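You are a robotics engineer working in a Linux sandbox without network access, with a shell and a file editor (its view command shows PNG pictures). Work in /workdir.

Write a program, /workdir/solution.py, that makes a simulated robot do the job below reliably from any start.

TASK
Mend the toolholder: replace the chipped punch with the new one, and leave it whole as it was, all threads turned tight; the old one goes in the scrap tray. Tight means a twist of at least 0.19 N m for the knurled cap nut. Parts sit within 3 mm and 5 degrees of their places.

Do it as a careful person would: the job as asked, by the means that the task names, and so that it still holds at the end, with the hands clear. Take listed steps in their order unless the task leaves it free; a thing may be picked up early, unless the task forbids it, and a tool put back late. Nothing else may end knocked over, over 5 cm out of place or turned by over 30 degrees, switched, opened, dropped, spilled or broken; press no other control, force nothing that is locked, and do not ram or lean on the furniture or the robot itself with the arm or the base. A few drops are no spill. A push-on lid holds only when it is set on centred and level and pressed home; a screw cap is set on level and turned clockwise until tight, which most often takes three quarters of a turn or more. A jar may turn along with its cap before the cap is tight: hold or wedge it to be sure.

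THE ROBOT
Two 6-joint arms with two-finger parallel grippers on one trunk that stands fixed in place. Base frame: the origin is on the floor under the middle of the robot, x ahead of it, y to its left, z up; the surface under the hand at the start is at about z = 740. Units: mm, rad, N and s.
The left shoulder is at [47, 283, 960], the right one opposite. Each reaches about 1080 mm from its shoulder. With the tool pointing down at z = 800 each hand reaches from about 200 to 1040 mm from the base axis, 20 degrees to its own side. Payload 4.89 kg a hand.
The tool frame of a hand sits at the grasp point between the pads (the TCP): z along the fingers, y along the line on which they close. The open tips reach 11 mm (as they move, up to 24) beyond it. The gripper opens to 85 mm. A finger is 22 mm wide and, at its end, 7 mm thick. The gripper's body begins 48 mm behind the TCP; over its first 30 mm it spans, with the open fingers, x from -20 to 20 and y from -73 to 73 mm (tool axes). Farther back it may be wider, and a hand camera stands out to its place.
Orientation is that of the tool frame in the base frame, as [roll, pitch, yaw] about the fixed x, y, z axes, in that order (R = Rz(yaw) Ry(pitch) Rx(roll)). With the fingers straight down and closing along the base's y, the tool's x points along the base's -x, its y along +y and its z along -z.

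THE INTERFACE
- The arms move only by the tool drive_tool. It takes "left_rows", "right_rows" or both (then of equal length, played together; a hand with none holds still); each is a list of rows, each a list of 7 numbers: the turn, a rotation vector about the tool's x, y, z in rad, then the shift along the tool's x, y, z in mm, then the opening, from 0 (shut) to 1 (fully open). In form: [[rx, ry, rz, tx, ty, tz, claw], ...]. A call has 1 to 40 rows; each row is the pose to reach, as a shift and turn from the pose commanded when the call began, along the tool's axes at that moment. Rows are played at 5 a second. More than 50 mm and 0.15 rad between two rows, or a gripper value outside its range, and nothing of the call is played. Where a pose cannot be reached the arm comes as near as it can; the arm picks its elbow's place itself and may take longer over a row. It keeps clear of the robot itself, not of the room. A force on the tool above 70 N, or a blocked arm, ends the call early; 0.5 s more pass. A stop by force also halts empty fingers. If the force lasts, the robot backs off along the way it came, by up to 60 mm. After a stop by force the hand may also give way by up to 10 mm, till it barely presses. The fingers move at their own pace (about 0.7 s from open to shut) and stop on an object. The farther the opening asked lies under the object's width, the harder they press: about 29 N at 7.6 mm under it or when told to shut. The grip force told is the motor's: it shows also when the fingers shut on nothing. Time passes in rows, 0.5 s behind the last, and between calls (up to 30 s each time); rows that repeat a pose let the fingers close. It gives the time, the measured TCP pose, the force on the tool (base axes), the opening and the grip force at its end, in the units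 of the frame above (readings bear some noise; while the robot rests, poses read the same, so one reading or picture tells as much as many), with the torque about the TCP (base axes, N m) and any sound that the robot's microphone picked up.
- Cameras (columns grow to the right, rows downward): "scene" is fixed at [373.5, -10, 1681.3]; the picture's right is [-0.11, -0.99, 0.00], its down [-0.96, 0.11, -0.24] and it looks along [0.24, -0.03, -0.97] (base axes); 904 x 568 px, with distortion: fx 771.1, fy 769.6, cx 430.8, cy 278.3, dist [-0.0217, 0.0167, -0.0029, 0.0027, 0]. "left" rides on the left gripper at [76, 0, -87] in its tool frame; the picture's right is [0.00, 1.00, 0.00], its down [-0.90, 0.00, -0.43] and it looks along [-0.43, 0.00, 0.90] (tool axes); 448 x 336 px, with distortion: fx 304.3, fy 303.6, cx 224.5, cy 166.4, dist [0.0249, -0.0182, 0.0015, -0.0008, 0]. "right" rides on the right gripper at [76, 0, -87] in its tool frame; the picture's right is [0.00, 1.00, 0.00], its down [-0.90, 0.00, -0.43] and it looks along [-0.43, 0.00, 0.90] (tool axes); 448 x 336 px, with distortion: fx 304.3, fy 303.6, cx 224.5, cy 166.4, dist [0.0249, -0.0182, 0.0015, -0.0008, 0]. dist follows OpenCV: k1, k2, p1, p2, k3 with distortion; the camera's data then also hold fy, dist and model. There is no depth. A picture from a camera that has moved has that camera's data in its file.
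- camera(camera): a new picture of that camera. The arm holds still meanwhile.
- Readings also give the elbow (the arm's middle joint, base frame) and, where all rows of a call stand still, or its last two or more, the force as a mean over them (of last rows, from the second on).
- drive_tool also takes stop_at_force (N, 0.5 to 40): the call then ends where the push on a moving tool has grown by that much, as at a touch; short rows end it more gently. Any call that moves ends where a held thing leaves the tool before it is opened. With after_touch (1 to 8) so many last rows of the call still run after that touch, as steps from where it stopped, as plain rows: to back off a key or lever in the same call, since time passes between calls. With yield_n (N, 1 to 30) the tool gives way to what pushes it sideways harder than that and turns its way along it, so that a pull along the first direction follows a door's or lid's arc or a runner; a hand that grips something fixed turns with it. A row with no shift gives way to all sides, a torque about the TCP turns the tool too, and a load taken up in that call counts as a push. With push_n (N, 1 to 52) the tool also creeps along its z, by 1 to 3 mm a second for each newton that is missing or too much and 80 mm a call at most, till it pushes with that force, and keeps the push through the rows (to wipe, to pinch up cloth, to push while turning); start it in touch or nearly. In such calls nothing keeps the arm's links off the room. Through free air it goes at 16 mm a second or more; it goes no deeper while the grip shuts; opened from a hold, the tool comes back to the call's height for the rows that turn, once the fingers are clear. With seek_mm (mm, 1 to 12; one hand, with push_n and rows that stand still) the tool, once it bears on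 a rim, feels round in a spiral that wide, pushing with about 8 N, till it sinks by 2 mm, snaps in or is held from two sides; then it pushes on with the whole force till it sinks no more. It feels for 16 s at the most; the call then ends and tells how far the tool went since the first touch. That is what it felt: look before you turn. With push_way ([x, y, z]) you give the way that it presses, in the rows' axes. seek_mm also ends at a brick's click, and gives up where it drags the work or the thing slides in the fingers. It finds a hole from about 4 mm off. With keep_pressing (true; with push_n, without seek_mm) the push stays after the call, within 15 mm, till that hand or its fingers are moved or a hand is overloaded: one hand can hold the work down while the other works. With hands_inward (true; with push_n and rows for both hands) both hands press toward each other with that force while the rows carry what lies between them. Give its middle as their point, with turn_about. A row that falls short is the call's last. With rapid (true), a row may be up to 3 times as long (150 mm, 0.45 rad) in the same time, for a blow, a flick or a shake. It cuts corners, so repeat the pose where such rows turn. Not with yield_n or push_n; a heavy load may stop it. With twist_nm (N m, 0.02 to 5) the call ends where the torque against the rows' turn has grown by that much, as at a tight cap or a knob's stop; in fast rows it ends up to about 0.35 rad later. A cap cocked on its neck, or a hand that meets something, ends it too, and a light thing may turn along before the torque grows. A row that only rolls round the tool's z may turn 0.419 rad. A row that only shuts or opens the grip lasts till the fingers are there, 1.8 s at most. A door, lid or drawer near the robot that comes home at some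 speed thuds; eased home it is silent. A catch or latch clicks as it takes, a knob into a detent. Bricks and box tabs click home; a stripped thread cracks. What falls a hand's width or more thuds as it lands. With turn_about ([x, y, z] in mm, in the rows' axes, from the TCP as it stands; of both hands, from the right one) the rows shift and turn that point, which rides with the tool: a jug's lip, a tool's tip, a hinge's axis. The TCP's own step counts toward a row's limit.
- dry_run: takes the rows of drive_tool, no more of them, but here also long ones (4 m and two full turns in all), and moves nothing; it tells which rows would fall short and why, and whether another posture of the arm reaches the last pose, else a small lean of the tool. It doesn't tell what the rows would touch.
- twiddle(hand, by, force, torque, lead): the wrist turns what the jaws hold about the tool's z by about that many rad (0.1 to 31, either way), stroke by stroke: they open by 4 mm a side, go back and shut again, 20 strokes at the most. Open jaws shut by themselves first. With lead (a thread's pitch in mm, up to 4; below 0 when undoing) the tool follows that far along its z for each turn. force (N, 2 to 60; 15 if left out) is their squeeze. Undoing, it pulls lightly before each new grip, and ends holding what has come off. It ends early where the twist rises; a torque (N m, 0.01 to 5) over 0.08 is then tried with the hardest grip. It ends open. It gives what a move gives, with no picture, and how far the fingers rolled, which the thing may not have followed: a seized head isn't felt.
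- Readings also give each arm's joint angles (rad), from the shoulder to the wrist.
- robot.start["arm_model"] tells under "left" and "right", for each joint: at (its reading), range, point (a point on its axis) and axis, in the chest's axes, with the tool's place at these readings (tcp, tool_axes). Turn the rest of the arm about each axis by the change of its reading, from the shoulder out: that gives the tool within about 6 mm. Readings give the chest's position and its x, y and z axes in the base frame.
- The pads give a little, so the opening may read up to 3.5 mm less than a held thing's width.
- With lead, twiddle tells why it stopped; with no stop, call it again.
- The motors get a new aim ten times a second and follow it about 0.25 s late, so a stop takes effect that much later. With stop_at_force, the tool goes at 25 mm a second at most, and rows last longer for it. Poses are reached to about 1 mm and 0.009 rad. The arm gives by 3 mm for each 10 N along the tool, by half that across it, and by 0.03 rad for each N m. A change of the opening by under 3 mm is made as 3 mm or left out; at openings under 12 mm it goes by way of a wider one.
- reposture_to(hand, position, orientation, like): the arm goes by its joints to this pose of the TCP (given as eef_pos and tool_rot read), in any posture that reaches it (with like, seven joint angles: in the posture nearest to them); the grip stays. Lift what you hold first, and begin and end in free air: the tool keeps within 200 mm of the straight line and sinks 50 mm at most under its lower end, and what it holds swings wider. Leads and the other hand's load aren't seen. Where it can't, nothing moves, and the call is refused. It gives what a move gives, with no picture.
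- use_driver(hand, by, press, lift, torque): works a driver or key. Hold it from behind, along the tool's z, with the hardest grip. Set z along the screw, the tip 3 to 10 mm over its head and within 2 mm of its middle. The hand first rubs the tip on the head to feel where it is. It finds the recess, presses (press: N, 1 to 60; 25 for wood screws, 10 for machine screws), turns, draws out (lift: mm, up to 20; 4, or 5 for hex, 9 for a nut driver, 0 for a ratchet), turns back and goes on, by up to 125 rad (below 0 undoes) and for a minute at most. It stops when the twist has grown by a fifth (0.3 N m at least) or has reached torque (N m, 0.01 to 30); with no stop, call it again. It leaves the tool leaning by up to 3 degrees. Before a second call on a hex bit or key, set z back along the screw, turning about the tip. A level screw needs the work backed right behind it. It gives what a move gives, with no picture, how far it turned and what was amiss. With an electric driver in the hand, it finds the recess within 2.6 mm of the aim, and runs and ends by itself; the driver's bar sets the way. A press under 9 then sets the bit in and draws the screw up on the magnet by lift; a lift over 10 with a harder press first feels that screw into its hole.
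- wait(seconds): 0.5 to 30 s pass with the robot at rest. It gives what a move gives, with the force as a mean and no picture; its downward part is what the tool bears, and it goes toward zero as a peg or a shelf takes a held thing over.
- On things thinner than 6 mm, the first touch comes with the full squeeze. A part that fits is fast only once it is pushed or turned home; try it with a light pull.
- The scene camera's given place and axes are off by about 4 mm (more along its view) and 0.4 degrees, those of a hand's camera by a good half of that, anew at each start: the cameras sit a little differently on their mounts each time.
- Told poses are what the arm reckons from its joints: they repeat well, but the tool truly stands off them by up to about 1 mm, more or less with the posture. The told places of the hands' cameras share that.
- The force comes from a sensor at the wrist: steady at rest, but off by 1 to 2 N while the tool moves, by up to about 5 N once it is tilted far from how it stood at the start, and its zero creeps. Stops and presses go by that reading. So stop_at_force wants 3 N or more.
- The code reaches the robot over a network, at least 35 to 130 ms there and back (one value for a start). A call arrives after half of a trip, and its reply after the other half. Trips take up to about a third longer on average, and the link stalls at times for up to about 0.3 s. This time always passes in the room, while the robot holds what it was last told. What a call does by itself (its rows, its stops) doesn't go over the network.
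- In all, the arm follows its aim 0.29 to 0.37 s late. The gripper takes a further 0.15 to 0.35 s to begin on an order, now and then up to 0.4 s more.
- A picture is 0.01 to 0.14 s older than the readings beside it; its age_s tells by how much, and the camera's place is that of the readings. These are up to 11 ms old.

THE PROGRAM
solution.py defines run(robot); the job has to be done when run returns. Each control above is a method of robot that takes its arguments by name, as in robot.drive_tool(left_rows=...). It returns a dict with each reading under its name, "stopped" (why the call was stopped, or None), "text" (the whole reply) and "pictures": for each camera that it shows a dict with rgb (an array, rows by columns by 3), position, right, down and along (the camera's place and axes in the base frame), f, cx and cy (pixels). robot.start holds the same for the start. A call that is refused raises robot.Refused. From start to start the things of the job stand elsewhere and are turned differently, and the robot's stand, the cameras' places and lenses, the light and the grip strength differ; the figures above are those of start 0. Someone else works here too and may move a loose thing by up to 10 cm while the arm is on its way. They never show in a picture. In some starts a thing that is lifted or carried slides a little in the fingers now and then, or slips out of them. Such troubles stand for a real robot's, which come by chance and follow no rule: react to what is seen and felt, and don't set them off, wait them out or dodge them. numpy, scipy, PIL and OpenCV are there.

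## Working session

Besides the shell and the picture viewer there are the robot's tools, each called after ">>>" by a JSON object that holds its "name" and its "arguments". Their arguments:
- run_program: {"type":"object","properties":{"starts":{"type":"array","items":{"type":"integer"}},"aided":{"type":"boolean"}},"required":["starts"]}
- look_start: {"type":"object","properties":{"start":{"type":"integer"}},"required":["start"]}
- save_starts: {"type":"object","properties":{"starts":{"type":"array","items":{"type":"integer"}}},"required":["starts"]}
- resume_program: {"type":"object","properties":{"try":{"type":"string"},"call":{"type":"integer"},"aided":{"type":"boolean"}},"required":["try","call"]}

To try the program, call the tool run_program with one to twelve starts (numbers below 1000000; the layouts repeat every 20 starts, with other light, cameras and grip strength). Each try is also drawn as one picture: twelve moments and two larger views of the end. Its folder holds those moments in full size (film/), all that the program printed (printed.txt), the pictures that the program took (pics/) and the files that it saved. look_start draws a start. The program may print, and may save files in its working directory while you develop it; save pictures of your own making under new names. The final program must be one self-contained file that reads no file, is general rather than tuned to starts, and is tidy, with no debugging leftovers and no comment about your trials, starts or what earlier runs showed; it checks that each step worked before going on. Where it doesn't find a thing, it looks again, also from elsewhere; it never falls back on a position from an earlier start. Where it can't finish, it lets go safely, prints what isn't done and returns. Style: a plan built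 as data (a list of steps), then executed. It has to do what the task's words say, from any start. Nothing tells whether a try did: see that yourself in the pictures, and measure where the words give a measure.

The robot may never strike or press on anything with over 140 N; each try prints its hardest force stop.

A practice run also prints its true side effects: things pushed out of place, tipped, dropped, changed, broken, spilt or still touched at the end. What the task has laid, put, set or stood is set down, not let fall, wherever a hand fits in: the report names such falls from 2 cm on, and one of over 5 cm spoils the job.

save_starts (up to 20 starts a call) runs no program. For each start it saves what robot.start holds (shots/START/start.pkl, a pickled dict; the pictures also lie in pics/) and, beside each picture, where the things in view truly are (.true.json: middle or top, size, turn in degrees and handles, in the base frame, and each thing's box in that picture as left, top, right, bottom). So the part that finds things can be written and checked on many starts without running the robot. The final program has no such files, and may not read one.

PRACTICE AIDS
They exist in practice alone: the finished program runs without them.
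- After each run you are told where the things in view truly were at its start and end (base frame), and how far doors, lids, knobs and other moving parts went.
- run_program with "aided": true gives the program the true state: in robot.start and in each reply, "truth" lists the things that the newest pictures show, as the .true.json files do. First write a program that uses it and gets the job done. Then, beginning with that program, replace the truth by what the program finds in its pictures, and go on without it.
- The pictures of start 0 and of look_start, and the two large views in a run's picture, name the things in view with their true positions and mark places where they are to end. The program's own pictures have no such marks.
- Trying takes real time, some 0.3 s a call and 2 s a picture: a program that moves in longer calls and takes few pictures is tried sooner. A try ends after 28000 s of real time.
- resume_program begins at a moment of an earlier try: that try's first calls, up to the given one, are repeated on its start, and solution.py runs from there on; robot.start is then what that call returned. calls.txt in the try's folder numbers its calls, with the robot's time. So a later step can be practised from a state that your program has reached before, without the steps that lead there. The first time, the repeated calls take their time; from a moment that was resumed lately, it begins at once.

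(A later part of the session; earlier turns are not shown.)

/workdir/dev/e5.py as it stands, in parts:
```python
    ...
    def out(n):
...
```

>>> {"name": "run_program", "arguments": {"starts": [2,5,6,7,8,9,11,12], "aided": true}}

```text
start 2: the program ran to its end; ended at 247 s after 172 calls; force stops 0; side effects: none; picture: runs/008_start2/film.png
truly, at the start (base frame, mm): punch middle [673.0, -165.0, 789.0], turned 19.0 degrees; knurled cap nut middle [610.0, -90.0, 805.0], turned -90.0 degrees; chipped punch middle [610.0, -90.0, 807.0], turned -90.0 degrees; holder scrap top [620.0, -285.0, 756.0], turned -90.0 degrees; toolholder middle [610.0, -90.0, 774.0], turned -90.0 degrees; toolholder board middle [610.0, -90.0, 749.0], turned -90.0 degrees; scrap tray middle [620.0, -285.0, 766.0], turned -90.0 degrees; toolholder leaflet middle [863.0, -166.0, 873.0], turned -91.0 degrees; cloth middle [526.0, -770.0, 761.0], its own corners [[436.0, -855.0, 750.0], [436.0, -749.0, 747.0], [604.0, -764.0, 741.0], [538.0, -873.0, 746.0]], 23% lying open
truly, at the end (base frame, mm): punch middle [610.0, -90.0, 807.0], turned 17.0 degrees; knurled cap nut middle [610.0, -90.0, 804.0], turned -164.0 degrees; chipped punch middle [620.0, -260.0, 793.0], turned -89.0 degrees; holder scrap top [620.0, -285.0, 756.0], turned -90.0 degrees; toolholder middle [610.0, -90.0, 774.0], turned -91.0 degrees; toolholder board middle [610.0, -90.0, 749.0], turned -90.0 degrees; scrap tray middle [620.0, -285.0, 766.0], turned -90.0 degrees; toolholder leaflet middle [863.0, -166.0, 873.0], turned -91.0 degrees; cloth middle [526.0, -770.0, 761.0], its own corners [[436.0, -855.0, 750.0], [436.0, -749.0, 747.0], [604.0, -764.0, 741.0], [538.0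, -873.0, 746.0]], 23% lying open
0.2] F [ 0.  -0.5 -0.4] tw -0.01 w 30.8 
    hover washer [610.0, -90.0, 855.0] tilt 0 in hand [ 0.   0.5 22.3]
in, off by 0.4 t=162 [610.1 -90.2 833.4] e [ 0.1 -0.2 -0. ] F [ 0.1 -0.1  1.7] tw 0.01 w 30.8 stopped in row 12 (left hand): the force on the tool changed by as much as was asked; the 
    inserted washer [610.0, -90.0, 812.0] tilt 0 in hand [ 0.1  0.2 21.4]
    stack washer [610.0, -90.0, 812.0] tilt 0 in hand [-0.   0.5 75.2]
    find nut [526.0, 0.0, 768.0] tilt 0 in hand [  0.5  -0.3 118.4]
    find nut [526.0, 0.0, 768.0] tilt 0 in hand [5.000e-01 1.000e-01 1.092e+02]
    gripped nut [526.0, 0.0, 768.0] tilt 0 in hand [ 0.3  0.4 14. ]
lifted nut t=174 [ 5.259e+02 -1.000e-01  8.818e+02] e [-0.1 -0.1 -0.2] F [ 0.  -0.3 -3. ] tw 0.0 w 48.7 
hover t=176 [610.3 -90.8 882.2] e [ 0.2 -0.6  0.2] F [ 0.2  1.1 -2.6] tw -0.01 w 48.7 
    hover nut [610.0, -90.0, 869.0] tilt 0 in hand [ 0.2  0.8 13.2]
in, off by 6.4 t=180 [610.3 -90.3 824.4] e [ 0.3 -0.3 -0. ] F [ 0.1 -0.1 -1.2] tw 0.0 w 48.7 stopped in row 17 (left hand): the force on the tool changed by as much as was asked; the 
    inserted nut [610.0, -90.0, 811.0] tilt 0 in hand [ 0.4  0.3 13.4]
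stroke t=190 [609.5 -90.2 823.4] e [0. 0. 0.] F [-0.4  0.6  5.2] tw 0.04 w 48.4 
    screwing nut [610.0, -90.0, 810.0] tilt 0 in hand [ 0.5 -0.3 13.4]
stroke t=203 [610.2 -90.1 820.5] e [0. 0. 0.] F [-0.2  0.2  3.2] tw 0.05 w 48.7 
    screwing nut [610.0, -90.0, 808.0] tilt 0 in hand [-0.2 -0.  12.5]
stroke t=215 [609.9 -89.9 818.2] e [0. 0. 0.] F [-0.2  1.   4.9] tw 0.03 w 48.7 
    screwing nut [610.0, -90.0, 807.0] tilt 0 in hand [ 0.1  0.1 11.2]
stroke t=227 [610.4 -90.  815.4] e [0. 0. 0.] F [-0.6  0.2  2.9] tw -0.05 w 48.7 
    screwing nut [610.0, -90.0, 805.0] tilt 0 in hand [-0.4  0.1 10.4]
stroke t=238 [609.7 -90.1 811.9] e [0. 0. 0.] F [ 1. -1.  0.] tw -0.31 w 48.7 stopped in row 18 (left hand): the torque grew by the amount asked; the commanded pose is 
    screwing nut [610.0, -90.0, 804.0] tilt 0 in hand [0.3 0.1 7.9]
tight t=240 [609.7 -90.  812. ] e [0.  0.1 0.1] F [ 0.1  0.5 -0.5] tw 0.05 w 48.7 
tight t=241 [609.8 -90.  812.1] e [0.1 0.1 0.2] F [ 0.6 -0.7  0. ] tw 0.25 w 48.4 
tight t=242 [609.8 -90.  812.2] e [0.1 0.1 0.3] F [-0.1  0.5  0. ] tw 0.35 w 48.4 
tight t=243 [609.9 -89.9 812.3] e [0.2 0.2 0.4] F [-0.3 -0.1 -0.5] tw 0.39 w 48.7 
tight t=244 [609.7 -90.  812.3] e [0.  0.1 0.4] F [ 0.3 -0.2 -0.3] tw 0.45 w 48.7 
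    end nut [610.0, -90.0, 804.0] tilt 0 in hand [-0.1 -0.3 88.6]

start 5: the program ran to its end; ended at 259 s after 170 calls; force stops 0; side effects: none; picture: runs/008_start5/film.png
truly, at the start (base frame, mm): punch middle [778.0, 183.0, 789.0], turned 158.0 degrees; knurled cap nut middle [660.0, 60.0, 805.0], turned -90.0 degrees; chipped punch middle [660.0, 60.0, 807.0], turned -90.0 degrees; holder scrap top [670.0, -135.0, 756.0], turned -90.0 degrees; scrap tray middle [670.0, -135.0, 766.0], turned -90.0 degrees; toolholder middle [660.0, 60.0, 774.0], turned -90.0 degrees; toolholder board middle [660.0, 60.0, 749.0], turned -90.0 degrees
truly, at the end (base frame, mm): punch middle [660.0, 59.0, 807.0], turned 157.0 degrees; knurled cap nut middle [660.0, 60.0, 804.0], turned 174.0 degrees; chipped punch middle [670.0, -111.0, 793.0], turned -89.0 degrees; holder scrap top [670.0, -135.0, 756.0], turned -90.0 degrees; toolholder middle [660.0, 60.0, 774.0], turned -91.0 degrees; toolholder board middle [660.0, 60.0, 749.0], turned -90.0 degrees; scrap tray middle [670.0, -135.0, 766.0], turned -90.0 degrees; toolholder leaflet middle [924.0, 139.0, 873.0], turned -89.0 degrees; cloth middle [576.0, -620.0, 761.0], its own corners [[486.0, -705.0, 750.0], [486.0, -599.0, 747.0], [654.0, -615.0, 741.0], [588.0, -723.0, 746.0]], 23% lying open
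.0, 68.0, 756.0] tilt 0 in hand [ 0.8 -0.7 21.2]
lifted washer t=168 [569.9  69.  877.3] e [-0.1  0.   0.2] F [ 0.2  0.6 -0.8] tw -0.01 w 30.8 
hover t=169 [659.7  59.7 877.2] e [-0.2 -0.2  0.2] F [ 0.   0.8 -0.8] tw 0.0 w 30.8 
    hover washer [659.0, 59.0, 856.0] tilt 0 in hand [ 0.7 -0.7 21.2]
in, off by 0.4 t=173 [660.4  60.  833.4] e [0.4 0.  0. ] F [ 0.2 -0.6  1.5] tw 0.01 w 30.8 stopped in row 12 (left hand): the force on the tool changed by as much as was asked; the 
    inserted washer [659.0, 59.0, 812.0] tilt 0 in hand [ 1.4 -1.  21.4]
    stack washer [659.0, 59.0, 812.0] tilt 0 in hand [ 0.8 -0.8 74.8]
    find nut [574.0, 149.0, 768.0] tilt 0 in hand [  0.3  -0.7 118.9]
    find nut [574.0, 149.0, 768.0] tilt 0 in hand [5.000e-01 1.000e-01 1.089e+02]
    gripped nut [574.0, 149.0, 768.0] tilt 0 in hand [ 0.2 -0.3 14. ]
lifted nut t=186 [574.1 149.5 881.6] e [ 0.1  0.4 -0.3] F [-0.2 -0.3 -3. ] tw 0.0 w 48.8 
hover t=187 [659.7  59.4 881.9] e [-0.2 -0.5 -0.1] F [ 0.2 -0.1 -2.4] tw 0.0 w 48.8 
    hover nut [659.0, 59.0, 868.0] tilt 0 in hand [ 0.7 -0.4 13.9]
in, off by 6.3 t=191 [660.1  59.9 824.3] e [ 0.1 -0.1 -0. ] F [ 0.7  0.  -2.1] tw 0.01 w 48.8 stopped in row 17 (left hand): the force on the tool changed by as much as was asked; the 
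    inserted nut [660.0, 60.0, 811.0] tilt 0 in hand [ 0.1  0.1 13.3]
stroke t=202 [660.2  60.1 823.1] e [0. 0. 0.] F [0.1 1.2 2.1] tw 0.05 w 48.8 
    screwing nut [660.0, 60.0, 810.0] tilt 0 in hand [-0.2  0.1 13.1]
stroke t=215 [660.4  59.8 820.5] e [0. 0. 0.] F [0.2 3.9 5. ] tw 0.03 w 48.8 
    screwing nut [660.0, 60.0, 808.0] tilt 0 in hand [-0.4 -0.2 12.5]
stroke t=228 [659.5  60.1 817.2] e [0. 0. 0.] F [-0.5  2.6  4.3] tw 0.05 w 48.8 
    screwing nut [660.0, 60.0, 807.0] tilt 0 in hand [ 0.5  0.1 10.2]
stroke t=241 [660.5  59.9 814.2] e [0. 0. 0.] F [-0.5  0.5  4.7] tw 0.04 w 48.5 
    screwing nut [660.0, 60.0, 805.0] tilt 0 in hand [-0.5 -0.1  9.2]
stroke t=254 [659.7  59.  811. ] e [0. 0. 0.] F [-0.7 -0.6 -0.2] tw -0.55 w 48.8 stopped in row 18 (left hand): the torque grew by the amount asked; the commanded pose is 
    screwing nut [660.0, 60.0, 804.0] tilt 0 in hand [ 1.  -0.4  7. ]
tight t=255 [659.9  59.4 811. ] e [0.2 0.4 0. ] F [0.3 0.4 0. ] tw 0.09 w 48.8 
tight t=256 [660.   59.5 810.9] e [ 0.3  0.5 -0.1] F [ 0.7  0.2 -1.2] tw 0.19 w 48.8 
tight t=257 [660.   59.5 810.9] e [ 0.3  0.5 -0.1] F [-0.3 -0.1  0. ] tw 0.45 w 48.8 
    end nut [660.0, 60.0, 804.0] tilt 0 in hand [ 0.3 -1.  87.2]

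start 6: the program ran to its end; ended at 251 s after 169 calls; force stops 0; side effects: none; picture: runs/008_start6/film.png
truly, at the start (base frame, mm): punch middle [725.0, -50.0, 789.0], turned -1.0 degrees; knurled cap nut middle [660.0, -40.0, 805.0], turned -90.0 degrees; chipped punch middle [660.0, -40.0, 807.0], turned -90.0 degrees; holder scrap top [670.0, -235.0, 756.0], turned -90.0 degrees; scrap tray middle [670.0, -235.0, 766.0], turned -90.0 degrees; toolholder middle [660.0, -40.0, 774.0], turned -90.0 degrees; toolholder board middle [660.0, -40.0, 749.0], turned -90.0 degrees; cloth middle [576.0, -720.0, 761.0], its own corners [[486.0, -805.0, 750.0], [486.0, -699.0, 747.0], [654.0, -715.0, 741.0], [588.0, -823.0, 746.0]], 23% lying open
truly, at the end (base frame, mm): punch middle [660.0, -40.0, 807.0], turned -3.0 degrees; knurled cap nut middle [660.0, -40.0, 804.0], turned -177.0 degrees; chipped punch middle [671.0, -209.0, 793.0], turned -89.0 degrees; holder scrap top [670.0, -235.0, 756.0], turned -90.0 degrees; toolholder middle [660.0, -40.0, 774.0], turned -91.0 degrees; toolholder board middle [660.0, -40.0, 749.0], turned -90.0 degrees; scrap tray middle [670.0, -235.0, 766.0], turned -90.0 degrees; toolholder leaflet middle [914.0, -49.0, 873.0], turned -88.0 degrees; cloth middle [576.0, -720.0, 761.0], its own corners [[486.0, -805.0, 750.0], [486.0, -699.0, 747.0], [654.0, -715.0, 741.0], [588.0, -823.0, 746.0]], 23% lying open
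nd [ -0.   -0.2 120.8]
    gripped washer [570.0, -30.0, 756.0] tilt 0 in hand [ 0.4  0.  21.1]
lifted washer t=165 [570.2 -30.1 876.9] e [ 0.2 -0.1 -0.1] F [-0.4 -0.9 -0.3] tw -0.01 w 30.8 
hover t=166 [659.6 -39.8 877.3] e [-0.3  0.2  0.2] F [-0.2 -0.5  0.7] tw -0.02 w 30.8 
    hover washer [660.0, -40.0, 856.0] tilt 0 in hand [-0.4 -0.2 21.3]
in, off by 0.1 t=170 [659.8 -40.  833.1] e [-0.2 -0.  -0. ] F [ 0.4 -0.6  1.5] tw 0.02 w 30.8 stopped in row 12 (left hand): the force on the tool changed by as much as was asked; the 
    inserted washer [660.0, -40.0, 812.0] tilt 0 in hand [-0.2  0.  21.1]
    stack washer [660.0, -40.0, 812.0] tilt 0 in hand [-0.2 -0.1 75.4]
    find nut [575.0, 50.0, 768.0] tilt 0 in hand [-2.00e-01  1.00e-01  1.19e+02]
    find nut [575.0, 50.0, 768.0] tilt 0 in hand [-1.000e-01 -2.000e-01  1.089e+02]
    gripped nut [575.0, 50.0, 768.0] tilt 0 in hand [-0.  -0.5 13.9]
lifted nut t=182 [575.2  49.9 882.2] e [ 0.2 -0.1  0.2] F [-0.5 -1.2 -2.3] tw 0.0 w 48.8 
hover t=184 [660.  -41.  881.7] e [ 0.  -0.8 -0.2] F [-0.2 -0.7 -1.8] tw 0.0 w 48.8 
    hover nut [660.0, -41.0, 868.0] tilt 0 in hand [-0.   0.  13.7]
in, off by 6.5 t=188 [659.7 -39.9 824.5] e [-0.3  0.1  0. ] F [-0.9 -1.  -2.1] tw -0.01 w 48.8 stopped in row 17 (left hand): the force on the tool changed by as much as was asked; the 
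    inserted nut [660.0, -40.0, 811.0] tilt 0 in hand [-0.3 -0.1 13.5]
stroke t=198 [659.7 -39.8 823.3] e [0. 0. 0.] F [-0.5  0.2  3.8] tw 0.06 w 48.8 
    screwing nut [660.0, -40.0, 810.0] tilt 0 in hand [ 0.3  0.1 13.3]
stroke t=210 [660.1 -40.2 820.8] e [0. 0. 0.] F [-0.3 -0.7  3.9] tw 0.05 w 48.8 
    screwing nut [660.0, -40.0, 808.0] tilt 0 in hand [-0.1 -0.1 12.8]
stroke t=223 [660.6 -39.8 818.3] e [0. 0. 0.] F [ 0.4 -1.1  3.5] tw 0.05 w 48.8 
    screwing nut [660.0, -40.0, 807.0] tilt 0 in hand [-0.6  0.3 11.3]
stroke t=235 [659.5 -40.1 815.9] e [0. 0. 0.] F [ 0.2 -0.2  2.1] tw 0.05 w 48.8 
    screwing nut [660.0, -40.0, 805.0] tilt 0 in hand [ 0.5 -0.2 10.9]
stroke t=247 [660.1 -39.7 813.8] e [0. 0. 0.] F [-0.5 -0.4  1.6] tw -0.66 w 48.8 stopped in row 18 (left hand): the torque grew by the amount asked; the commanded pose is 
    screwing nut [660.0, -40.0, 804.0] tilt 0 in hand [-0.3  0.1  9.8]
tight t=248 [659.9 -39.5 813.8] e [-0.2  0.2  0. ] F [-2.1  0.3  0.7] tw -0.05 w 48.8 
tight t=249 [660.1 -39.5 813.8] e [0.  0.2 0. ] F [-1.7  0.9  3.1] tw 0.49 w 48.8 
    end nut [660.0, -40.0, 804.0] tilt 0 in hand [-0.2 -0.3 90.2]

start 7: the program ran to its end; ended at 256 s after 179 calls; force stops 0; side effects: none; picture: runs/008_start7/film.png
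truly, at the start (base frame, mm): punch middle [729.0, 80.0, 789.0], turned -56.0 degrees; knurled cap nut middle [710.0, -90.0, 805.0], turned -90.0 degrees; chipped punch middle [710.0, -90.0, 807.0], turned -90.0 degrees; holder scrap top [720.0, -285.0, 756.0], turned -90.0 degrees; scrap tray middle [720.0, -285.0, 766.0], turned -90.0 degrees; toolholder middle [710.0, -90.0, 774.0], turned -90.0 degrees; toolholder board middle [710.0, -90.0, 749.0], turned -90.0 degrees; cloth middle [626.0, -770.0, 761.0], its own corners [[536.0, -855.0, 750.0], [536.0, -749.0, 747.0], [704.0, -765.0, 741.0], [638.0, -873.0, 746.0]], 23% lying open
truly, at the end (base frame, mm): punch middle [429.0, 9.0, 749.0], turned -122.0 degrees; clamping sleeve middle [803.0, -83.0, 763.0], turned -84.0 degrees; thrust washer middle [772.0, -78.0, 756.0], turned -66.0 degrees; knurled cap nut middle [655.0, -190.0, 768.0], turned -9.0 degrees; chipped punch middle [723.0, -174.0, 767.0], turned -7.0 degrees; holder scrap top [720.0, -286.0, 756.0], turned -90.0 degrees; toolholder middle [710.0, -90.0, 774.0], turned -91.0 degrees; toolholder board middle [710.0, -90.0, 749.0], turned -90.0 degrees; scrap tray middle [720.0, -286.0, 766.0], turned -90.0 degrees; toolholder leaflet middle [965.0, -40.0, 873.0], turned -91.0 degrees; cloth middle [626.0, -770.0, 761.0], its own corners [[536.0, -855.0, 750.0], [536.0, -749.0, 747.0], [704.0, -765.0, 741.0], [638.0, -873.0, 746.0]], 23% lying open
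.2]
lifted nut t=180 [6.250e+02 3.000e-01 8.822e+02] e [-0.8  0.2  0.2] F [-0.6 -0.1 -2.6] tw -0.02 w 48.6 
hover t=181 [709.7 -90.2 882.1] e [-0.2 -0.2  0.1] F [-0.8  0.2 -2.5] tw -0.01 w 48.6 
    hover nut [710.0, -90.0, 869.0] tilt 0 in hand [-0.3  0.2 13.1]
in, off by 26.3 t=184 [710.9 -90.2 844.3] e [ 0.9 -0.2  0. ] F [-0.2  0.  -3. ] tw -0.01 w 48.3 stopped in row 12 (left hand): the force on the tool changed by as much as was asked; the 
    inserted nut [712.0, -90.0, 831.0] tilt 16 in hand [-1.1  0.2 13.3]
stroke t=194 [710.3 -90.1 817.8] e [0. 0. 0.] F [-0.3 -0.2 -0.2] tw 0.02 w 41.3 
    screwing nut [655.0, -190.0, 768.0] tilt 180 in hand [-33.1 109.4  49.5]
stroke t=206 [710.6 -89.5 788.3] e [0. 0. 0.] F [0.7 0.5 2.5] tw 0.02 w 41.3 
    screwing nut [655.0, -190.0, 768.0] tilt 180 in hand [-33.9 109.8  19.9]
stroke t=218 [709.6 -90.4 788. ] e [0. 0. 0.] F [ 0.2 -0.2  3.8] tw 0.08 w 41.6 
    screwing nut [655.0, -190.0, 768.0] tilt 180 in hand [-32.3 108.9  20. ]
stroke t=233 [709.6 -90.2 788. ] e [0. 0. 0.] F [-1.4 -0.1  6.3] tw 0.08 w 41.9 
    screwing nut [655.0, -190.0, 768.0] tilt 180 in hand [-32.5 109.   20. ]
stroke t=243 [709.7 -89.9 788.4] e [0. 0. 0.] F [ 0.1  0.2 -0.3] tw -0.14 w 40.0 stopped in row 2 (left hand): the torque grew by the amount asked; the commanded pose is n
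    screwing nut [655.0, -190.0, 768.0] tilt 180 in hand [56.4 99.2 20.1]
tight t=244 [709.8 -90.  788.3] e [ 0.1 -0.1 -0.1] F [-0.3 -0.5 -0.4] tw 0.13 w 40.0 
tight t=245 [709.8 -90.1 788.3] e [ 0.1 -0.2 -0.1] F [-0.2 -0.5 -0.4] tw 0.1 w 40.0 
tight t=246 [709.8 -90.1 788.3] e [ 0.1 -0.2 -0.1] F [-0.5 -0.3 -0.4] tw 0.09 w 40.0 
tight t=247 [709.8 -90.1 788.3] e [ 0.1 -0.2 -0.1] F [-0.7 -0.2 -0.3] tw 0.19 w 40.0 
tight t=248 [709.8 -90.1 788.4] e [ 0.1 -0.2  0. ] F [-0.6 -0.3 -0.3] tw 0.18 w 40.0 
tight t=248 [709.9 -90.2 788.4] e [ 0.2 -0.3  0. ] F [-0.7 -0.5  0. ] tw 0.18 w 40.0 
tight t=249 [709.9 -90.1 788.4] e [ 0.2 -0.2  0. ] F [-0.8 -0.3 -0.2] tw 0.18 w 40.0 
tight t=250 [709.9 -90.1 788.5] e [ 0.2 -0.2  0.1] F [-0.7 -0.5 -0.3] tw 0.16 w 40.0 
tight t=251 [709.8 -90.1 788.5] e [ 0.1 -0.2  0.1] F [-0.9 -0.3 -0.4] tw 0.13 w 40.0 
tight t=252 [709.8 -90.1 788.5] e [ 0.1 -0.2  0.1] F [-1.  -0.5 -0.3] tw 0.12 w 40.0 
tight t=253 [709.8 -90.1 788.5] e [ 0.1 -0.2  0.1] F [-0.4 -0.2  0.1] tw 0.13 w 40.0 
tight t=254 [709.8 -90.1 788.5] e [ 0.1 -0.2  0.1] F [-0.4 -0.3 -0.3] tw 0.09 w 40.0 
    end nut [655.0, -190.0, 768.0] tilt 180 in hand [ 87.   73.4 100.8]

start 8: the program ran to its end; ended at 285 s after 194 calls; force stops 0; side effects: none; picture: runs/008_start8/film.png
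truly, at the start (base frame, mm): punch middle [694.0, 26.0, 789.0], turned 117.0 degrees; knurled cap nut middle [660.0, 110.0, 805.0], turned -90.0 degrees; chipped punch middle [660.0, 110.0, 807.0], turned -90.0 degrees; holder scrap top [670.0, -85.0, 756.0], turned -90.0 degrees; scrap tray middle [670.0, -85.0, 766.0], turned -90.0 degrees; toolholder middle [660.0, 110.0, 774.0], turned -90.0 degrees; toolholder board middle [660.0, 110.0, 749.0], turned -90.0 degrees
truly, at the end (base frame, mm): punch middle [660.0, 110.0, 807.0], turned 122.0 degrees; knurled cap nut middle [660.0, 110.0, 804.0], turned 173.0 degrees; chipped punch middle [670.0, -60.0, 793.0], turned -90.0 degrees; holder scrap top [670.0, -85.0, 756.0], turned -90.0 degrees; toolholder middle [660.0, 110.0, 774.0], turned -91.0 degrees; toolholder board middle [660.0, 110.0, 749.0], turned -90.0 degrees; scrap tray middle [670.0, -85.0, 766.0], turned -90.0 degrees; toolholder leaflet middle [923.0, 126.0, 873.0], turned -90.0 degrees; cloth middle [576.0, -570.0, 761.0], its own corners [[486.0, -655.0, 750.0], [486.0, -549.0, 747.0], [654.0, -565.0, 741.0], [588.0, -673.0, 746.0]], 23% lying open
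1 21. ]
lifted washer t=190 [570.3 121.  876.7] e [-0.5  0.  -0.2] F [ 0.3 -0.1 -0.9] tw -0.01 w 30.8 
hover t=191 [660.5 109.8 876.5] e [ 0.4 -0.2 -0.4] F [-0.1 -0.2 -0.6] tw -0.03 w 30.8 
    hover washer [660.0, 110.0, 855.0] tilt 0 in hand [ 0.4  0.2 21.5]
in, off by 0.0 t=194 [660.7 109.8 833. ] e [ 0.7 -0.2 -0. ] F [-0.1 -0.2  0.4] tw -0.01 w 30.8 stopped in row 12 (left hand): the force on the tool changed by as much as was asked; the 
    inserted washer [660.0, 110.0, 812.0] tilt 0 in hand [ 0.6  0.2 21. ]
    stack washer [660.0, 110.0, 812.0] tilt 0 in hand [-0.1  0.2 75. ]
    find nut [575.0, 200.0, 768.0] tilt 0 in hand [-5.000e-01  1.000e-01  1.189e+02]
    find nut [575.0, 200.0, 768.0] tilt 0 in hand [-5.000e-01 -1.000e-01  1.095e+02]
    gripped nut [575.0, 200.0, 768.0] tilt 0 in hand [ 0.   0.  14.1]
lifted nut t=207 [574.4 200.5 881.6] e [-0.5  0.4 -0.3] F [ 0.6  0.1 -3.2] tw -0.01 w 48.8 
hover t=209 [660.9 109.6 882. ] e [ 0.7 -0.3  0. ] F [ 0.1 -0.2 -2.9] tw 0.0 w 48.8 
    hover nut [661.0, 110.0, 868.0] tilt 0 in hand [-0.1  0.4 14. ]
in, off by 6.5 t=213 [660.2 110.1 824.5] e [ 0.2  0.1 -0. ] F [ 0.3  0.3 -2.3] tw -0.02 w 48.8 stopped in row 17 (left hand): the force on the tool changed by as much as was asked; the 
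    inserted nut [660.0, 110.0, 811.0] tilt 0 in hand [ 0.2 -0.1 13.5]
stroke t=226 [660.  110.1 823. ] e [0. 0. 0.] F [-0.9  0.5  3.9] tw 0.04 w 48.8 
    screwing nut [660.0, 110.0, 810.0] tilt 0 in hand [ 0.   0.1 13. ]
stroke t=240 [659.8 110.2 819.7] e [0. 0. 0.] F [-0.8  0.2  4.3] tw 0.01 w 48.8 
    screwing nut [660.0, 110.0, 808.0] tilt 0 in hand [ 0.2  0.2 11.7]
stroke t=252 [660.7 109.9 816.7] e [0. 0. 0.] F [-1.   0.1  3.7] tw 0.02 w 48.8 
    screwing nut [660.0, 110.0, 807.0] tilt 0 in hand [-0.7 -0.1  9.7]
stroke t=266 [659.9 110.1 813.2] e [0. 0. 0.] F [-0.3  0.3  2.8] tw 0.04 w 48.8 
    screwing nut [660.0, 110.0, 805.0] tilt 0 in hand [0.1 0.1 8.2]
stroke t=278 [660.2 109.8 809.7] e [0. 0. 0.] F [-1.   0.   0.3] tw -0.43 w 48.4 stopped in row 17 (left hand): the torque grew by the amount asked; the commanded pose is 
    screwing nut [660.0, 110.0, 804.0] tilt 0 in hand [ 0.1 -0.3  5.7]
tight t=280 [660.1 110.  809.9] e [-0.1  0.2  0.2] F [-1.1  0.6 -0.1] tw 0.12 w 48.8 
tight t=281 [660.2 110.  809.9] e [0.  0.2 0.2] F [-0.7 -0.4 -0.2] tw 0.34 w 48.8 
tight t=282 [660.2 110.  810. ] e [0.  0.2 0.3] F [-0.4 -0.2 -0.1] tw 0.43 w 48.4 
    end nut [660.0, 110.0, 804.0] tilt 0 in hand [ 0.3  0.1 85.7]

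start 9: the program ran to its end; ended at 266 s after 179 calls; force stops 0; side effects: none; picture: runs/008_start9/film.png
truly, at the start (base frame, mm): punch middle [732.0, 219.0, 789.0], turned 76.0 degrees; knurled cap nut middle [610.0, 10.0, 805.0], turned -90.0 degrees; chipped punch middle [610.0, 10.0, 807.0], turned -90.0 degrees; holder scrap top [620.0, -185.0, 756.0], turned -90.0 degrees; scrap tray middle [620.0, -185.0, 766.0], turned -90.0 degrees; toolholder leaflet middle [859.0, -58.0, 873.0], turned -90.0 degrees; toolholder middle [610.0, 10.0, 774.0], turned -90.0 degrees; toolholder board middle [610.0, 10.0, 749.0], turned -90.0 degrees
truly, at the end (base frame, mm): punch middle [610.0, 10.0, 807.0], turned 74.0 degrees; knurled cap nut middle [610.0, 10.0, 804.0], turned -172.0 degrees; chipped punch middle [620.0, -160.0, 793.0], turned -84.0 degrees; holder scrap top [620.0, -185.0, 756.0], turned -90.0 degrees; toolholder middle [610.0, 10.0, 774.0], turned -91.0 degrees; toolholder board middle [610.0, 10.0, 749.0], turned -90.0 degrees; scrap tray middle [620.0, -185.0, 766.0], turned -90.0 degrees; toolholder leaflet middle [859.0, -58.0, 873.0], turned -90.0 degrees; cloth middle [526.0, -670.0, 761.0], its own corners [[436.0, -755.0, 750.0], [436.0, -649.0, 747.0], [604.0, -665.0, 741.0], [538.0, -773.0, 746.0]], 23% lying open
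109.4]
    gripped nut [525.0, 100.0, 768.0] tilt 0 in hand [-0.1  0.3 13.8]
lifted nut t=188 [524.7 100.1 882.4] e [-0.2  0.1  0.3] F [-0.1  0.6 -2.8] tw 0.0 w 48.8 
hover t=190 [609.9   9.3 881.9] e [-0.1 -0.5 -0.1] F [-0.2  0.3 -2.4] tw 0.0 w 48.8 
    hover nut [610.0, 10.0, 868.0] tilt 0 in hand [-0.   0.7 13.9]
in, off by 6.5 t=194 [610.    9.9 824.5] e [ 0.  -0.1 -0. ] F [ 0.1 -0.2 -2.1] tw 0.02 w 48.8 stopped in row 17 (left hand): the force on the tool changed by as much as was asked; the 
    inserted nut [610.0, 10.0, 811.0] tilt 0 in hand [ 0.1  0.1 13.5]
stroke t=204 [610.   10.2 822.9] e [0. 0. 0.] F [0.3 1.3 2.9] tw 0.05 w 48.4 
    screwing nut [610.0, 10.0, 810.0] tilt 0 in hand [ 0.   0.2 12.9]
stroke t=216 [609.9   9.7 820.1] e [0. 0. 0.] F [0.3 0.5 2.6] tw 0.06 w 48.8 
    screwing nut [610.0, 10.0, 808.0] tilt 0 in hand [ 0.1 -0.3 12.1]
stroke t=228 [610.2  10.1 817.9] e [0. 0. 0.] F [-0.2  0.8  2.9] tw 0.06 w 48.8 
    screwing nut [610.0, 10.0, 807.0] tilt 0 in hand [-0.2  0.1 10.9]
stroke t=240 [609.8  10.2 815. ] e [0. 0. 0.] F [-0.1 -0.1  3.1] tw 0.06 w 48.8 
    screwing nut [610.0, 10.0, 805.0] tilt 0 in hand [ 0.3  0.2 10. ]
stroke t=251 [610.4  10.2 811.3] e [0. 0. 0.] F [ 2.4 -0.8  0.3] tw -0.17 w 48.8 stopped in row 18 (left hand): the torque grew by the amount asked; the commanded pose is 
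    screwing nut [610.0, 10.0, 804.0] tilt 0 in hand [-0.4 -0.2  7.3]
tight t=252 [610.3  10.2 811.4] e [-0.1  0.   0.1] F [-0.1 -0.4  0. ] tw 0.12 w 48.8 
tight t=253 [610.2  10.3 811.5] e [-0.2  0.1  0.2] F [-0.9  0.8  0.1] tw 0.01 w 48.8 
tight t=254 [610.3  10.3 811.6] e [-0.1  0.1  0.3] F [ 1.1  0.1 -0.5] tw 0.12 w 48.8 
tight t=255 [610.5  10.4 811.6] e [0.1 0.2 0.3] F [ 0.7  0.5 -0.4] tw 0.2 w 48.8 
tight t=256 [610.1  10.2 811.8] e [-0.3  0.   0.5] F [ 0.3 -0.3 -0.1] tw 0.19 w 48.8 
tight t=257 [610.1  10.1 812. ] e [-0.3 -0.1  0.7] F [ 0.9  0.4 -0.2] tw 0.21 w 48.4 
tight t=258 [610.2  10.  812.1] e [-0.2 -0.2  0.8] F [ 1.   0.3 -0.2] tw 0.21 w 48.4 
tight t=259 [610.2  10.  812.1] e [-0.2 -0.2  0.8] F [ 0.5  0.3 -0.1] tw 0.27 w 48.4 
tight t=260 [610.3  10.  812.2] e [-0.1 -0.2  0.9] F [0.3 0.4 0.5] tw 0.32 w 48.8 
tight t=260 [610.4  10.1 812.2] e [ 0.  -0.1  0.9] F [-0.1  0.3  0.2] tw 0.36 w 48.8 
tight t=262 [610.4  10.1 812.2] e [ 0.  -0.1  0.9] F [0.6 1.  0. ] tw 0.4 w 48.8 
tight t=262 [610.5  10.1 812.3] e [ 0.1 -0.1  1. ] F [-1.   0.   0.6] tw 0.49 w 48.8 
    end nut [610.0, 10.0, 804.0] tilt 0 in hand [-0.2 -0.1 88.2]

start 11: the program ran to its end; ended at 277 s after 173 calls; force stops 0; side effects: none; picture: runs/008_start11/film.png
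truly, at the start (base frame, mm): punch middle [755.0, 135.0, 789.0], turned -53.0 degrees; knurled cap nut middle [660.0, 60.0, 805.0], turned -90.0 degrees; chipped punch middle [660.0, 60.0, 807.0], turned -90.0 degrees; holder scrap top [670.0, -135.0, 756.0], turned -90.0 degrees; scrap tray middle [670.0, -135.0, 766.0], turned -90.0 degrees; toolholder middle [660.0, 60.0, 774.0], turned -90.0 degrees; toolholder board middle [660.0, 60.0, 749.0], turned -90.0 degrees; toolholder leaflet middle [911.0, 76.0, 873.0], turned -91.0 degrees
truly, at the end (base frame, mm): punch middle [660.0, 60.0, 807.0], turned -55.0 degrees; knurled cap nut middle [660.0, 60.0, 804.0], turned 177.0 degrees; chipped punch middle [670.0, -110.0, 793.0], turned -89.0 degrees; holder scrap top [670.0, -135.0, 756.0], turned -90.0 degrees; toolholder middle [660.0, 60.0, 774.0], turned -91.0 degrees; toolholder board middle [660.0, 60.0, 749.0], turned -90.0 degrees; scrap tray middle [670.0, -135.0, 766.0], turned -90.0 degrees; toolholder leaflet middle [911.0, 76.0, 873.0], turned -91.0 degrees; cloth middle [576.0, -620.0, 761.0], its own corners [[486.0, -705.0, 750.0], [486.0, -599.0, 747.0], [654.0, -615.0, 741.0], [588.0, -723.0, 746.0]], 23% lying open
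hover washer [659.0, 60.0, 856.0] tilt 0 in hand [ 0.9  0.  21.1]
in, off by 0.1 t=182 [660.1  60.2 833.1] e [0.1 0.2 0. ] F [ 0.2 -0.3  1.6] tw 0.0 w 30.9 stopped in row 12 (left hand): the force on the tool changed by as much as was asked; the 
    inserted washer [660.0, 60.0, 812.0] tilt 0 in hand [ 0.1 -0.2 21.1]
    stack washer [660.0, 60.0, 812.0] tilt 0 in hand [-0.   0.  74.7]
    find nut [574.0, 150.0, 768.0] tilt 0 in hand [ -0.4   0.  118.7]
    find nut [574.0, 150.0, 768.0] tilt 0 in hand [ -0.3   0.4 109. ]
    gripped nut [574.0, 149.0, 769.0] tilt 0 in hand [ 0.1 -0.4 13.5]
lifted nut t=196 [573.6 149.8 881.3] e [-0.3 -0.1 -0.5] F [ 0.3 -0.3 -2.4] tw -0.01 w 48.7 
hover t=198 [660.1  59.3 881.9] e [ 0.1 -0.5 -0.1] F [ 0.2  0.2 -2.1] tw 0.0 w 48.7 
    hover nut [660.0, 59.0, 868.0] tilt 0 in hand [ 0.1 -0.3 13.9]
in, off by 7.0 t=202 [660.  60. 825.] e [-0.  0.  0.] F [ 1.   0.6 -2.3] tw 0.04 w 48.7 stopped in row 17 (left hand): the force on the tool changed by as much as was asked; the 
    inserted nut [660.0, 60.0, 811.0] tilt 0 in hand [ 0.  0. 14.]
stroke t=213 [660.2  60.2 823.7] e [0. 0. 0.] F [-0.6  0.9  4.8] tw 0.05 w 48.7 
    screwing nut [660.0, 60.0, 810.0] tilt 0 in hand [-0.2  0.2 13.7]
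stroke t=227 [660.4  60.  821.1] e [0. 0. 0.] F [-0.6  0.7  4.6] tw 0.03 w 48.7 
    screwing nut [660.0, 60.0, 808.0] tilt 0 in hand [-0.5  0.  13.1]
stroke t=241 [659.4  59.8 818.5] e [0. 0. 0.] F [-0.5  0.9  5.3] tw 0.04 w 48.7 
    screwing nut [660.0, 60.0, 807.0] tilt 0 in hand [ 0.6 -0.3 11.5]
stroke t=254 [660.3  60.  815.4] e [0. 0. 0.] F [0.2 0.5 3.1] tw 0.04 w 48.3 
    screwing nut [660.0, 60.0, 805.0] tilt 0 in hand [-0.3  0.  10.4]
stroke t=268 [660.4  59.7 812.9] e [0. 0. 0.] F [1.6 0.8 0.4] tw -0.63 w 48.7 stopped in row 18 (left hand): the torque grew by the amount asked; the commanded pose is 
    screwing nut [660.0, 60.0, 804.0] tilt 0 in hand [ 0.  -0.5  8.9]
tight t=269 [660.3  59.8 812.9] e [-0.1  0.1  0. ] F [ 0.9 -0.8  0.7] tw 0.06 w 48.7 
tight t=270 [660.3  59.8 812.8] e [-0.1  0.1 -0.1] F [-1.7  1.1  1.9] tw 0.17 w 48.7 
tight t=271 [660.5  60.1 812.8] e [ 0.1  0.4 -0.1] F [1.2 1.1 0.5] tw 0.3 w 48.7 
tight t=272 [660.3  59.9 812.9] e [-0.1  0.2  0. ] F [ 0.  -1.1  0.4] tw 0.3 w 48.3 
tight t=273 [660.5  60.1 812.9] e [0.1 0.4 0. ] F [ 0.6 -0.4  0.3] tw 0.38 w 48.3 
tight t=274 [660.4  60.  812.9] e [0.  0.3 0. ] F [ 0.4 -0.5  0.7] tw 0.46 w 48.7 
    end nut [660.0, 60.0, 804.0] tilt 0 in hand [-0.6 -0.7 89.5]

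start 12: the program ran to its end; ended at 268 s after 188 calls; force stops 0; side effects: none; picture: runs/008_start12/film.png
truly, at the start (base frame, mm): punch middle [687.0, 141.0, 789.0], turned -97.0 degrees; knurled cap nut middle [660.0, 60.0, 805.0], turned -90.0 degrees; chipped punch middle [660.0, 60.0, 807.0], turned -90.0 degrees; holder scrap top [670.0, -135.0, 756.0], turned -90.0 degrees; scrap tray middle [670.0, -135.0, 766.0], turned -90.0 degrees; toolholder middle [660.0, 60.0, 774.0], turned -90.0 degrees; toolholder board middle [660.0, 60.0, 749.0], turned -90.0 degrees; toolholder leaflet middle [916.0, 84.0, 873.0], turned -89.0 degrees
truly, at the end (base frame, mm): punch middle [660.0, 60.0, 807.0], turned -99.0 degrees; knurled cap nut middle [660.0, 60.0, 804.0], turned -177.0 degrees; chipped punch middle [670.0, -110.0, 793.0], turned -89.0 degrees; holder scrap top [670.0, -135.0, 756.0], turned -90.0 degrees; toolholder middle [660.0, 60.0, 774.0], turned -91.0 degrees; toolholder board middle [660.0, 60.0, 749.0], turned -90.0 degrees; scrap tray middle [670.0, -135.0, 766.0], turned -90.0 degrees; toolholder leaflet middle [916.0, 84.0, 873.0], turned -89.0 degrees; cloth middle [576.0, -620.0, 761.0], its own corners [[486.0, -705.0, 750.0], [486.0, -599.0, 747.0], [654.0, -615.0, 741.0], [588.0, -723.0, 746.0]], 23% lying open
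, 60.0, 812.0] tilt 0 in hand [ 1.4  0.1 75.2]
    find nut [574.0, 150.0, 768.0] tilt 0 in hand [  0.5   0.4 118.6]
    find nut [574.0, 150.0, 768.0] tilt 0 in hand [ -0.2   0.5 108.7]
    gripped nut [574.0, 150.0, 768.0] tilt 0 in hand [-0.1 -0.1 14.6]
lifted nut t=187 [573.2 150.  881.9] e [-0.6  0.  -0.1] F [ 0.3 -0.6 -2.6] tw -0.01 w 48.8 
hover t=189 [659.8  59.9 881.1] e [-0.2 -0.1 -0.7] F [ 0.2 -0.6 -2.6] tw 0.0 w 48.8 
    hover nut [660.0, 60.0, 867.0] tilt 0 in hand [-0.2  0.1 14.1]
in, off by 6.8 t=193 [660.1  59.7 824.8] e [ 0.1 -0.3 -0. ] F [-0.5 -0.3 -2.2] tw 0.0 w 48.8 stopped in row 17 (left hand): the force on the tool changed by as much as was asked; the 
    inserted nut [660.0, 60.0, 811.0] tilt 0 in hand [ 0.1  0.3 13.8]
stroke t=203 [660.1  59.7 823.6] e [0. 0. 0.] F [-0.9  0.5  4.5] tw 0.04 w 48.8 
    screwing nut [660.0, 60.0, 810.0] tilt 0 in hand [-0.1 -0.3 13.6]
stroke t=216 [660.3  59.6 820.5] e [0. 0. 0.] F [-0.8  0.8  4.4] tw 0.04 w 48.8 
    screwing nut [660.0, 60.0, 808.0] tilt 0 in hand [-0.3 -0.4 12.5]
stroke t=230 [658.8  60.1 817.2] e [0. 0. 0.] F [-4.5  0.6  4.9] tw 0.05 w 48.8 
    screwing nut [660.0, 60.0, 807.0] tilt 0 in hand [ 1.2  0.  10.2]
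stroke t=243 [660.8  60.3 813.6] e [0. 0. 0.] F [-0.7 -0.1  3.3] tw 0.04 w 48.3 
    screwing nut [660.0, 61.0, 805.0] tilt 0 in hand [-0.9 -0.6  8.6]
stroke t=254 [660.1  59.9 810.1] e [0. 0. 0.] F [ 1.6 -0.2  0. ] tw -0.17 w 48.8 stopped in row 18 (left hand): the torque grew by the amount asked; the commanded pose is 
    screwing nut [660.0, 60.0, 804.0] tilt 0 in hand [ 0.  -0.2  6.1]
tight t=256 [660.   59.9 810.3] e [-0.1  0.   0.2] F [ 0.1 -0.4 -0.1] tw 0.0 w 48.8 
tight t=257 [660.   59.9 810.4] e [-0.1  0.   0.3] F [ 0.7 -1.3 -0.1] tw 0.06 w 48.8 
tight t=258 [660.1  60.  810.4] e [0.  0.1 0.3] F [-0.9  0.   0. ] tw 0.22 w 48.8 
tight t=259 [660.2  59.9 810.5] e [0.1 0.  0.4] F [ 1.4 -1.  -0.1] tw 0.22 w 48.8 
tight t=260 [660.2  59.9 810.6] e [0.1 0.  0.5] F [-0.6 -0.6  0. ] tw 0.26 w 48.8 
tight t=261 [660.2  59.9 810.6] e [0.1 0.  0.5] F [-0.4 -0.4 -0.2] tw 0.32 w 48.8 
tight t=262 [660.3  60.  811. ] e [0.2 0.1 0.9] F [ 0.  -1.1 -0.2] tw 0.35 w 48.8 
tight t=262 [660.4  60.1 811. ] e [0.3 0.2 0.9] F [ 0.2 -0.3  0.4] tw 0.4 w 48.3 
tight t=263 [660.4  60.1 811. ] e [0.3 0.2 0.9] F [ 0.7 -0.9 -0.4] tw 0.39 w 48.3 
tight t=264 [660.5  60.2 811.1] e [0.4 0.3 1. ] F [ 0.6 -0.7 -0.1] tw 0.43 w 48.3 
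    end nut [660.0, 60.0, 804.0] tilt 0 in hand [-0.5 -0.3 87.1]
```

```bash
cd /workdir; cat > dev/ev.py <<'E'
import pickle,sys,glob,numpy as np
for d in sys.argv[1:]:
    L=pickle.load(open(d+'/log.pkl','rb')); out=[]
    ref=None
    for e in L:
        if e['tag'] in ('gripped','lifted','carried','hover','inserted','lost'):
            best=None
            for n,t in e['truth'].items():
                if n in('holder','tray'): continue
                w={'nut':49,'washer':31,'sleeve':21,'old':12,'new':12}[n]
                q=(np.linalg.inv(e['pose'])@[*t['centre'],1])[:3]
                if e['tag']=='gripped' and abs(e['width']-w)<2.5 and np.linalg.norm(q)<40: ref=(n,q)
            n,q0=ref; t=e['truth'][n]; q=(np.linalg.inv(e['pose'])@[*t['centre'],1])[:3]
            if np.abs(q-q0).max()>1.6 or t['tilt']>1: out.append(f"{e['tag']} {n} d={np.round(q-q0,1)} tilt={t['tilt']} w={e['width']}")
    print(d, out)
E
python3 dev/ev.py runs/007_* runs/008_*; grep -h "off by" runs/008_*/printed.txt | awk '{printf "%s ",$4} NR%4==0{print ""}'; grep -E "^(lifted|carried|down|LOST|hover|in,)" runs/008_start7/printed.txt | cut -c1-170 | sed -n 10,24p
```

```text
runs/007_start1 []
runs/007_start10 ['lifted sleeve d=[-0.2 -0.2 18.7] tilt=1 w=12.0', 'lost sleeve d=[-0.4 -0.1 78.2] tilt=0 w=34.8']
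runs/007_start4 ['carried nut d=[ 0.4 -2.1  0.7] tilt=0 w=48.9', 'lost nut d=[ -1.   10.1 100.2] tilt=0 w=40.5', 'lost nut d=[ -0.8  10.6 119.5] tilt=0 w=63.3']
runs/008_start11 []
runs/008_start12 ['lifted washer d=[-0.4  0.1 44.3] tilt=0 w=20.0', 'lost washer d=[ 0.1  0.3 67.6] tilt=0 w=45.5']
runs/008_start2 []
runs/008_start5 []
runs/008_start6 []
runs/008_start7 ['gripped old d=[   2.  -269.2   18.7] tilt=82 w=23.0', 'hover old d=[-13.5 -85.4  74.8] tilt=82 w=11.5', 'inserted old d=[-12.5 -84.4  60.4] tilt=82 w=11.5', 'inserted washer d=[-0.4 -0.1 -0.5] tilt=26 w=30.7', 'inserted nut d=[-1.7 -0.  -0.9] tilt=16 w=48.3']
runs/008_start8 ['lifted washer d=[ 0.1  0.1 28. ] tilt=0 w=23.6', 'lost washer d=[ 0.2  0.  67.7] tilt=0 w=44.8', 'lost new d=[-0.1 -0.3 51.9] tilt=0 w=4.0', 'lost new d=[ 0.2 -0.4 82.3] tilt=0 w=26.0']
runs/008_start9 []
-0.5 0.2 0.1 7.0 
0.0 -0.2 -0.5 6.8 
0.4 -0.1 0.4 6.4 
0.1 15.6 0.4 6.3 
-0.1 0.0 0.1 6.5 
20.0 31.8 -1.7 26.3 
-0.6 0.7 0.0 6.5 
0.1 0.0 -0.4 6.5 
lifted old t=110 [709.9 -90.  870.2] e [-0.1  0.   0.2] F [ 0.   0.3 -1.2] tw 0.01 w 12.2 
carried t=112 [ 715.9 -216.4  869.4] e [-3.1 32.7 31. ] F [ 0.3  0.2 -0.6] tw -0.01 w 12.2 
down t=115 [ 715.3 -223.9  851.6] e [-4.7 36.1 33.6] F [ 0.  -0.2 -0.4] tw 0.02 w 12.2 
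lifted new t=128 [729.1  80.3 869.7] e [ 0.1  0.2 -0.2] F [-0.3  0.1 -1.5] tw -0.02 w 11.5 
hover t=130 [710.  -88.9 870.4] e [0.  0.8 0.3] F [-0.2  0.1 -0.7] tw 0.0 w 11.5 
in, off by 20.0 t=132 [710.8 -89.9 856. ] e [ 0.8 -0.1  0. ] F [-0.5 -0.1  1.2] tw 0.0 w 11.5 stopped in row 7 (left hand): the force on the tool changed by as much as wa
lifted sleeve t=145 [ 620.1 -150.1  896.1] e [ 0.1 -0.1  0.1] F [-0.7  0.2 -0.9] tw -0.01 w 21.1 
hover t=147 [710.8 -89.8 896.7] e [0.6 0.2 0.5] F [-0.4  0.  -0.8] tw -0.01 w 21.1 
in, off by 31.8 t=150 [711.  -90.2 853.8] e [ 0.9 -0.2 -0. ] F [ 0.9  0.2 -0.2] tw 0.0 w 21.1 stopped in row 14 (left hand): the force on the tool changed by as much as w
lifted washer t=162 [619.6 -80.2 876.6] e [-0.3 -0.2 -0.3] F [ 0.   0.  -1.3] tw -0.03 w 30.7 
hover t=164 [709.7 -90.2 877.4] e [-0.2 -0.2  0.3] F [-0.8 -0.1 -0.6] tw 0.0 w 30.7 
in, off by -1.7 t=167 [710.6 -89.8 831.3] e [0.6 0.2 1.3] F [1.2 0.3 2.5] tw 0.0 w 30.7 
lifted nut t=180 [6.250e+02 3.000e-01 8.822e+02] e [-0.8  0.2  0.2] F [-0.6 -0.1 -2.6] tw -0.02 w 48.6 
hover t=181 [709.7 -90.2 882.1] e [-0.2 -0.2  0.1] F [-0.8  0.2 -2.5] tw -0.01 w 48.6 
in, off by 26.3 t=184 [710.9 -90.2 844.3] e [ 0.9 -0.2  0. ] F [-0.2  0.  -3. ] tw -0.01 w 48.3 stopped in row 12 (left hand): the force on the tool changed by as much as
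```

```bash
cd /workdir; cat > dev/show.py <<'E'
import pickle,cv2,numpy as np
def load(d): return pickle.load(open(d+'/log.pkl','rb'))
def sheet(ims,cols,out='dev/z.png',sc=1):
    ims=[cv2.resize(np.ascontiguousarray(i),None,fx=sc,fy=sc,interpolation=cv2.INTER_CUBIC) for i in ims]
    while len(ims)%cols: ims.append(np.zeros_like(ims[0]))
    cv2.imwrite(out,np.vstack([np.hstack(ims[i:i+cols]) for i in range(0,len(ims),cols)])[:,:,::-1])
E
cat > dev/t.py <<'E'
import sys,glob; sys.path.insert(0,'dev')
from show import *
ims=[]
for d in sorted(glob.glob('runs/00[78]_*')):
    L=load(d)
    # moved things
    for n in ('new','tray'):
        c=[tuple(e['truth'][n]['centre'][:2]) for e in L if n in e['truth']]
        u=[c[0]]+[b for a,b in zip(c,c[1:]) if np.hypot(a[0]-b[0],a[1]-b[1])>3]
        print(d,n,u,end=' ')
    print()
for d in ('runs/007_start1','runs/008_start9','runs/008_start5','runs/007_start10'):
    L=load(d)
    F=[e for e in L if e['tag']=='find']
    Hh=[e for e in L if e['tag']=='hover']
    ims+= [e['pic']['rgb'][20:336,104:344] for e in [F[0],F[2]]+Hh[:4]]
sheet(ims,6,sc=1.05)
E
python3 dev/t.py
```

```text
runs/007_start1 new [(715.0, 131.0), (659.0, 10.0)] runs/007_start1 tray [(670.0, -185.0)] 
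runs/007_start10 new [(609.0, 155.0), (610.0, 60.0)] runs/007_start10 tray [(620.0, -135.0)] 
runs/007_start4 new [(631.0, 234.0), (660.0, 109.0)] runs/007_start4 tray [(670.0, -85.0)] 
runs/008_start11 new [(755.0, 135.0), (660.0, 59.0)] runs/008_start11 tray [(670.0, -135.0)] 
runs/008_start12 new [(687.0, 141.0), (659.0, 60.0)] runs/008_start12 tray [(670.0, -135.0)] 
runs/008_start2 new [(673.0, -165.0), (610.0, -90.0)] runs/008_start2 tray [(620.0, -285.0)] 
runs/008_start5 new [(778.0, 183.0), (659.0, 59.0)] runs/008_start5 tray [(670.0, -135.0)] 
runs/008_start6 new [(725.0, -50.0), (659.0, -40.0)] runs/008_start6 tray [(670.0, -235.0)] 
runs/008_start7 new [(729.0, 80.0), (729.0, 93.0), (713.0, -89.0), (687.0, -94.0), (672.0, -96.0), (657.0, -103.0), (641.0, -91.0)] runs/008_start7 tray [(720.0, -285.0)] 
runs/008_start8 new [(694.0, 26.0), (660.0, 110.0)] runs/008_start8 tray [(670.0, -85.0)] 
runs/008_start9 new [(732.0, 219.0), (610.0, 10.0)] runs/008_start9 tray [(620.0, -185.0)] 
```

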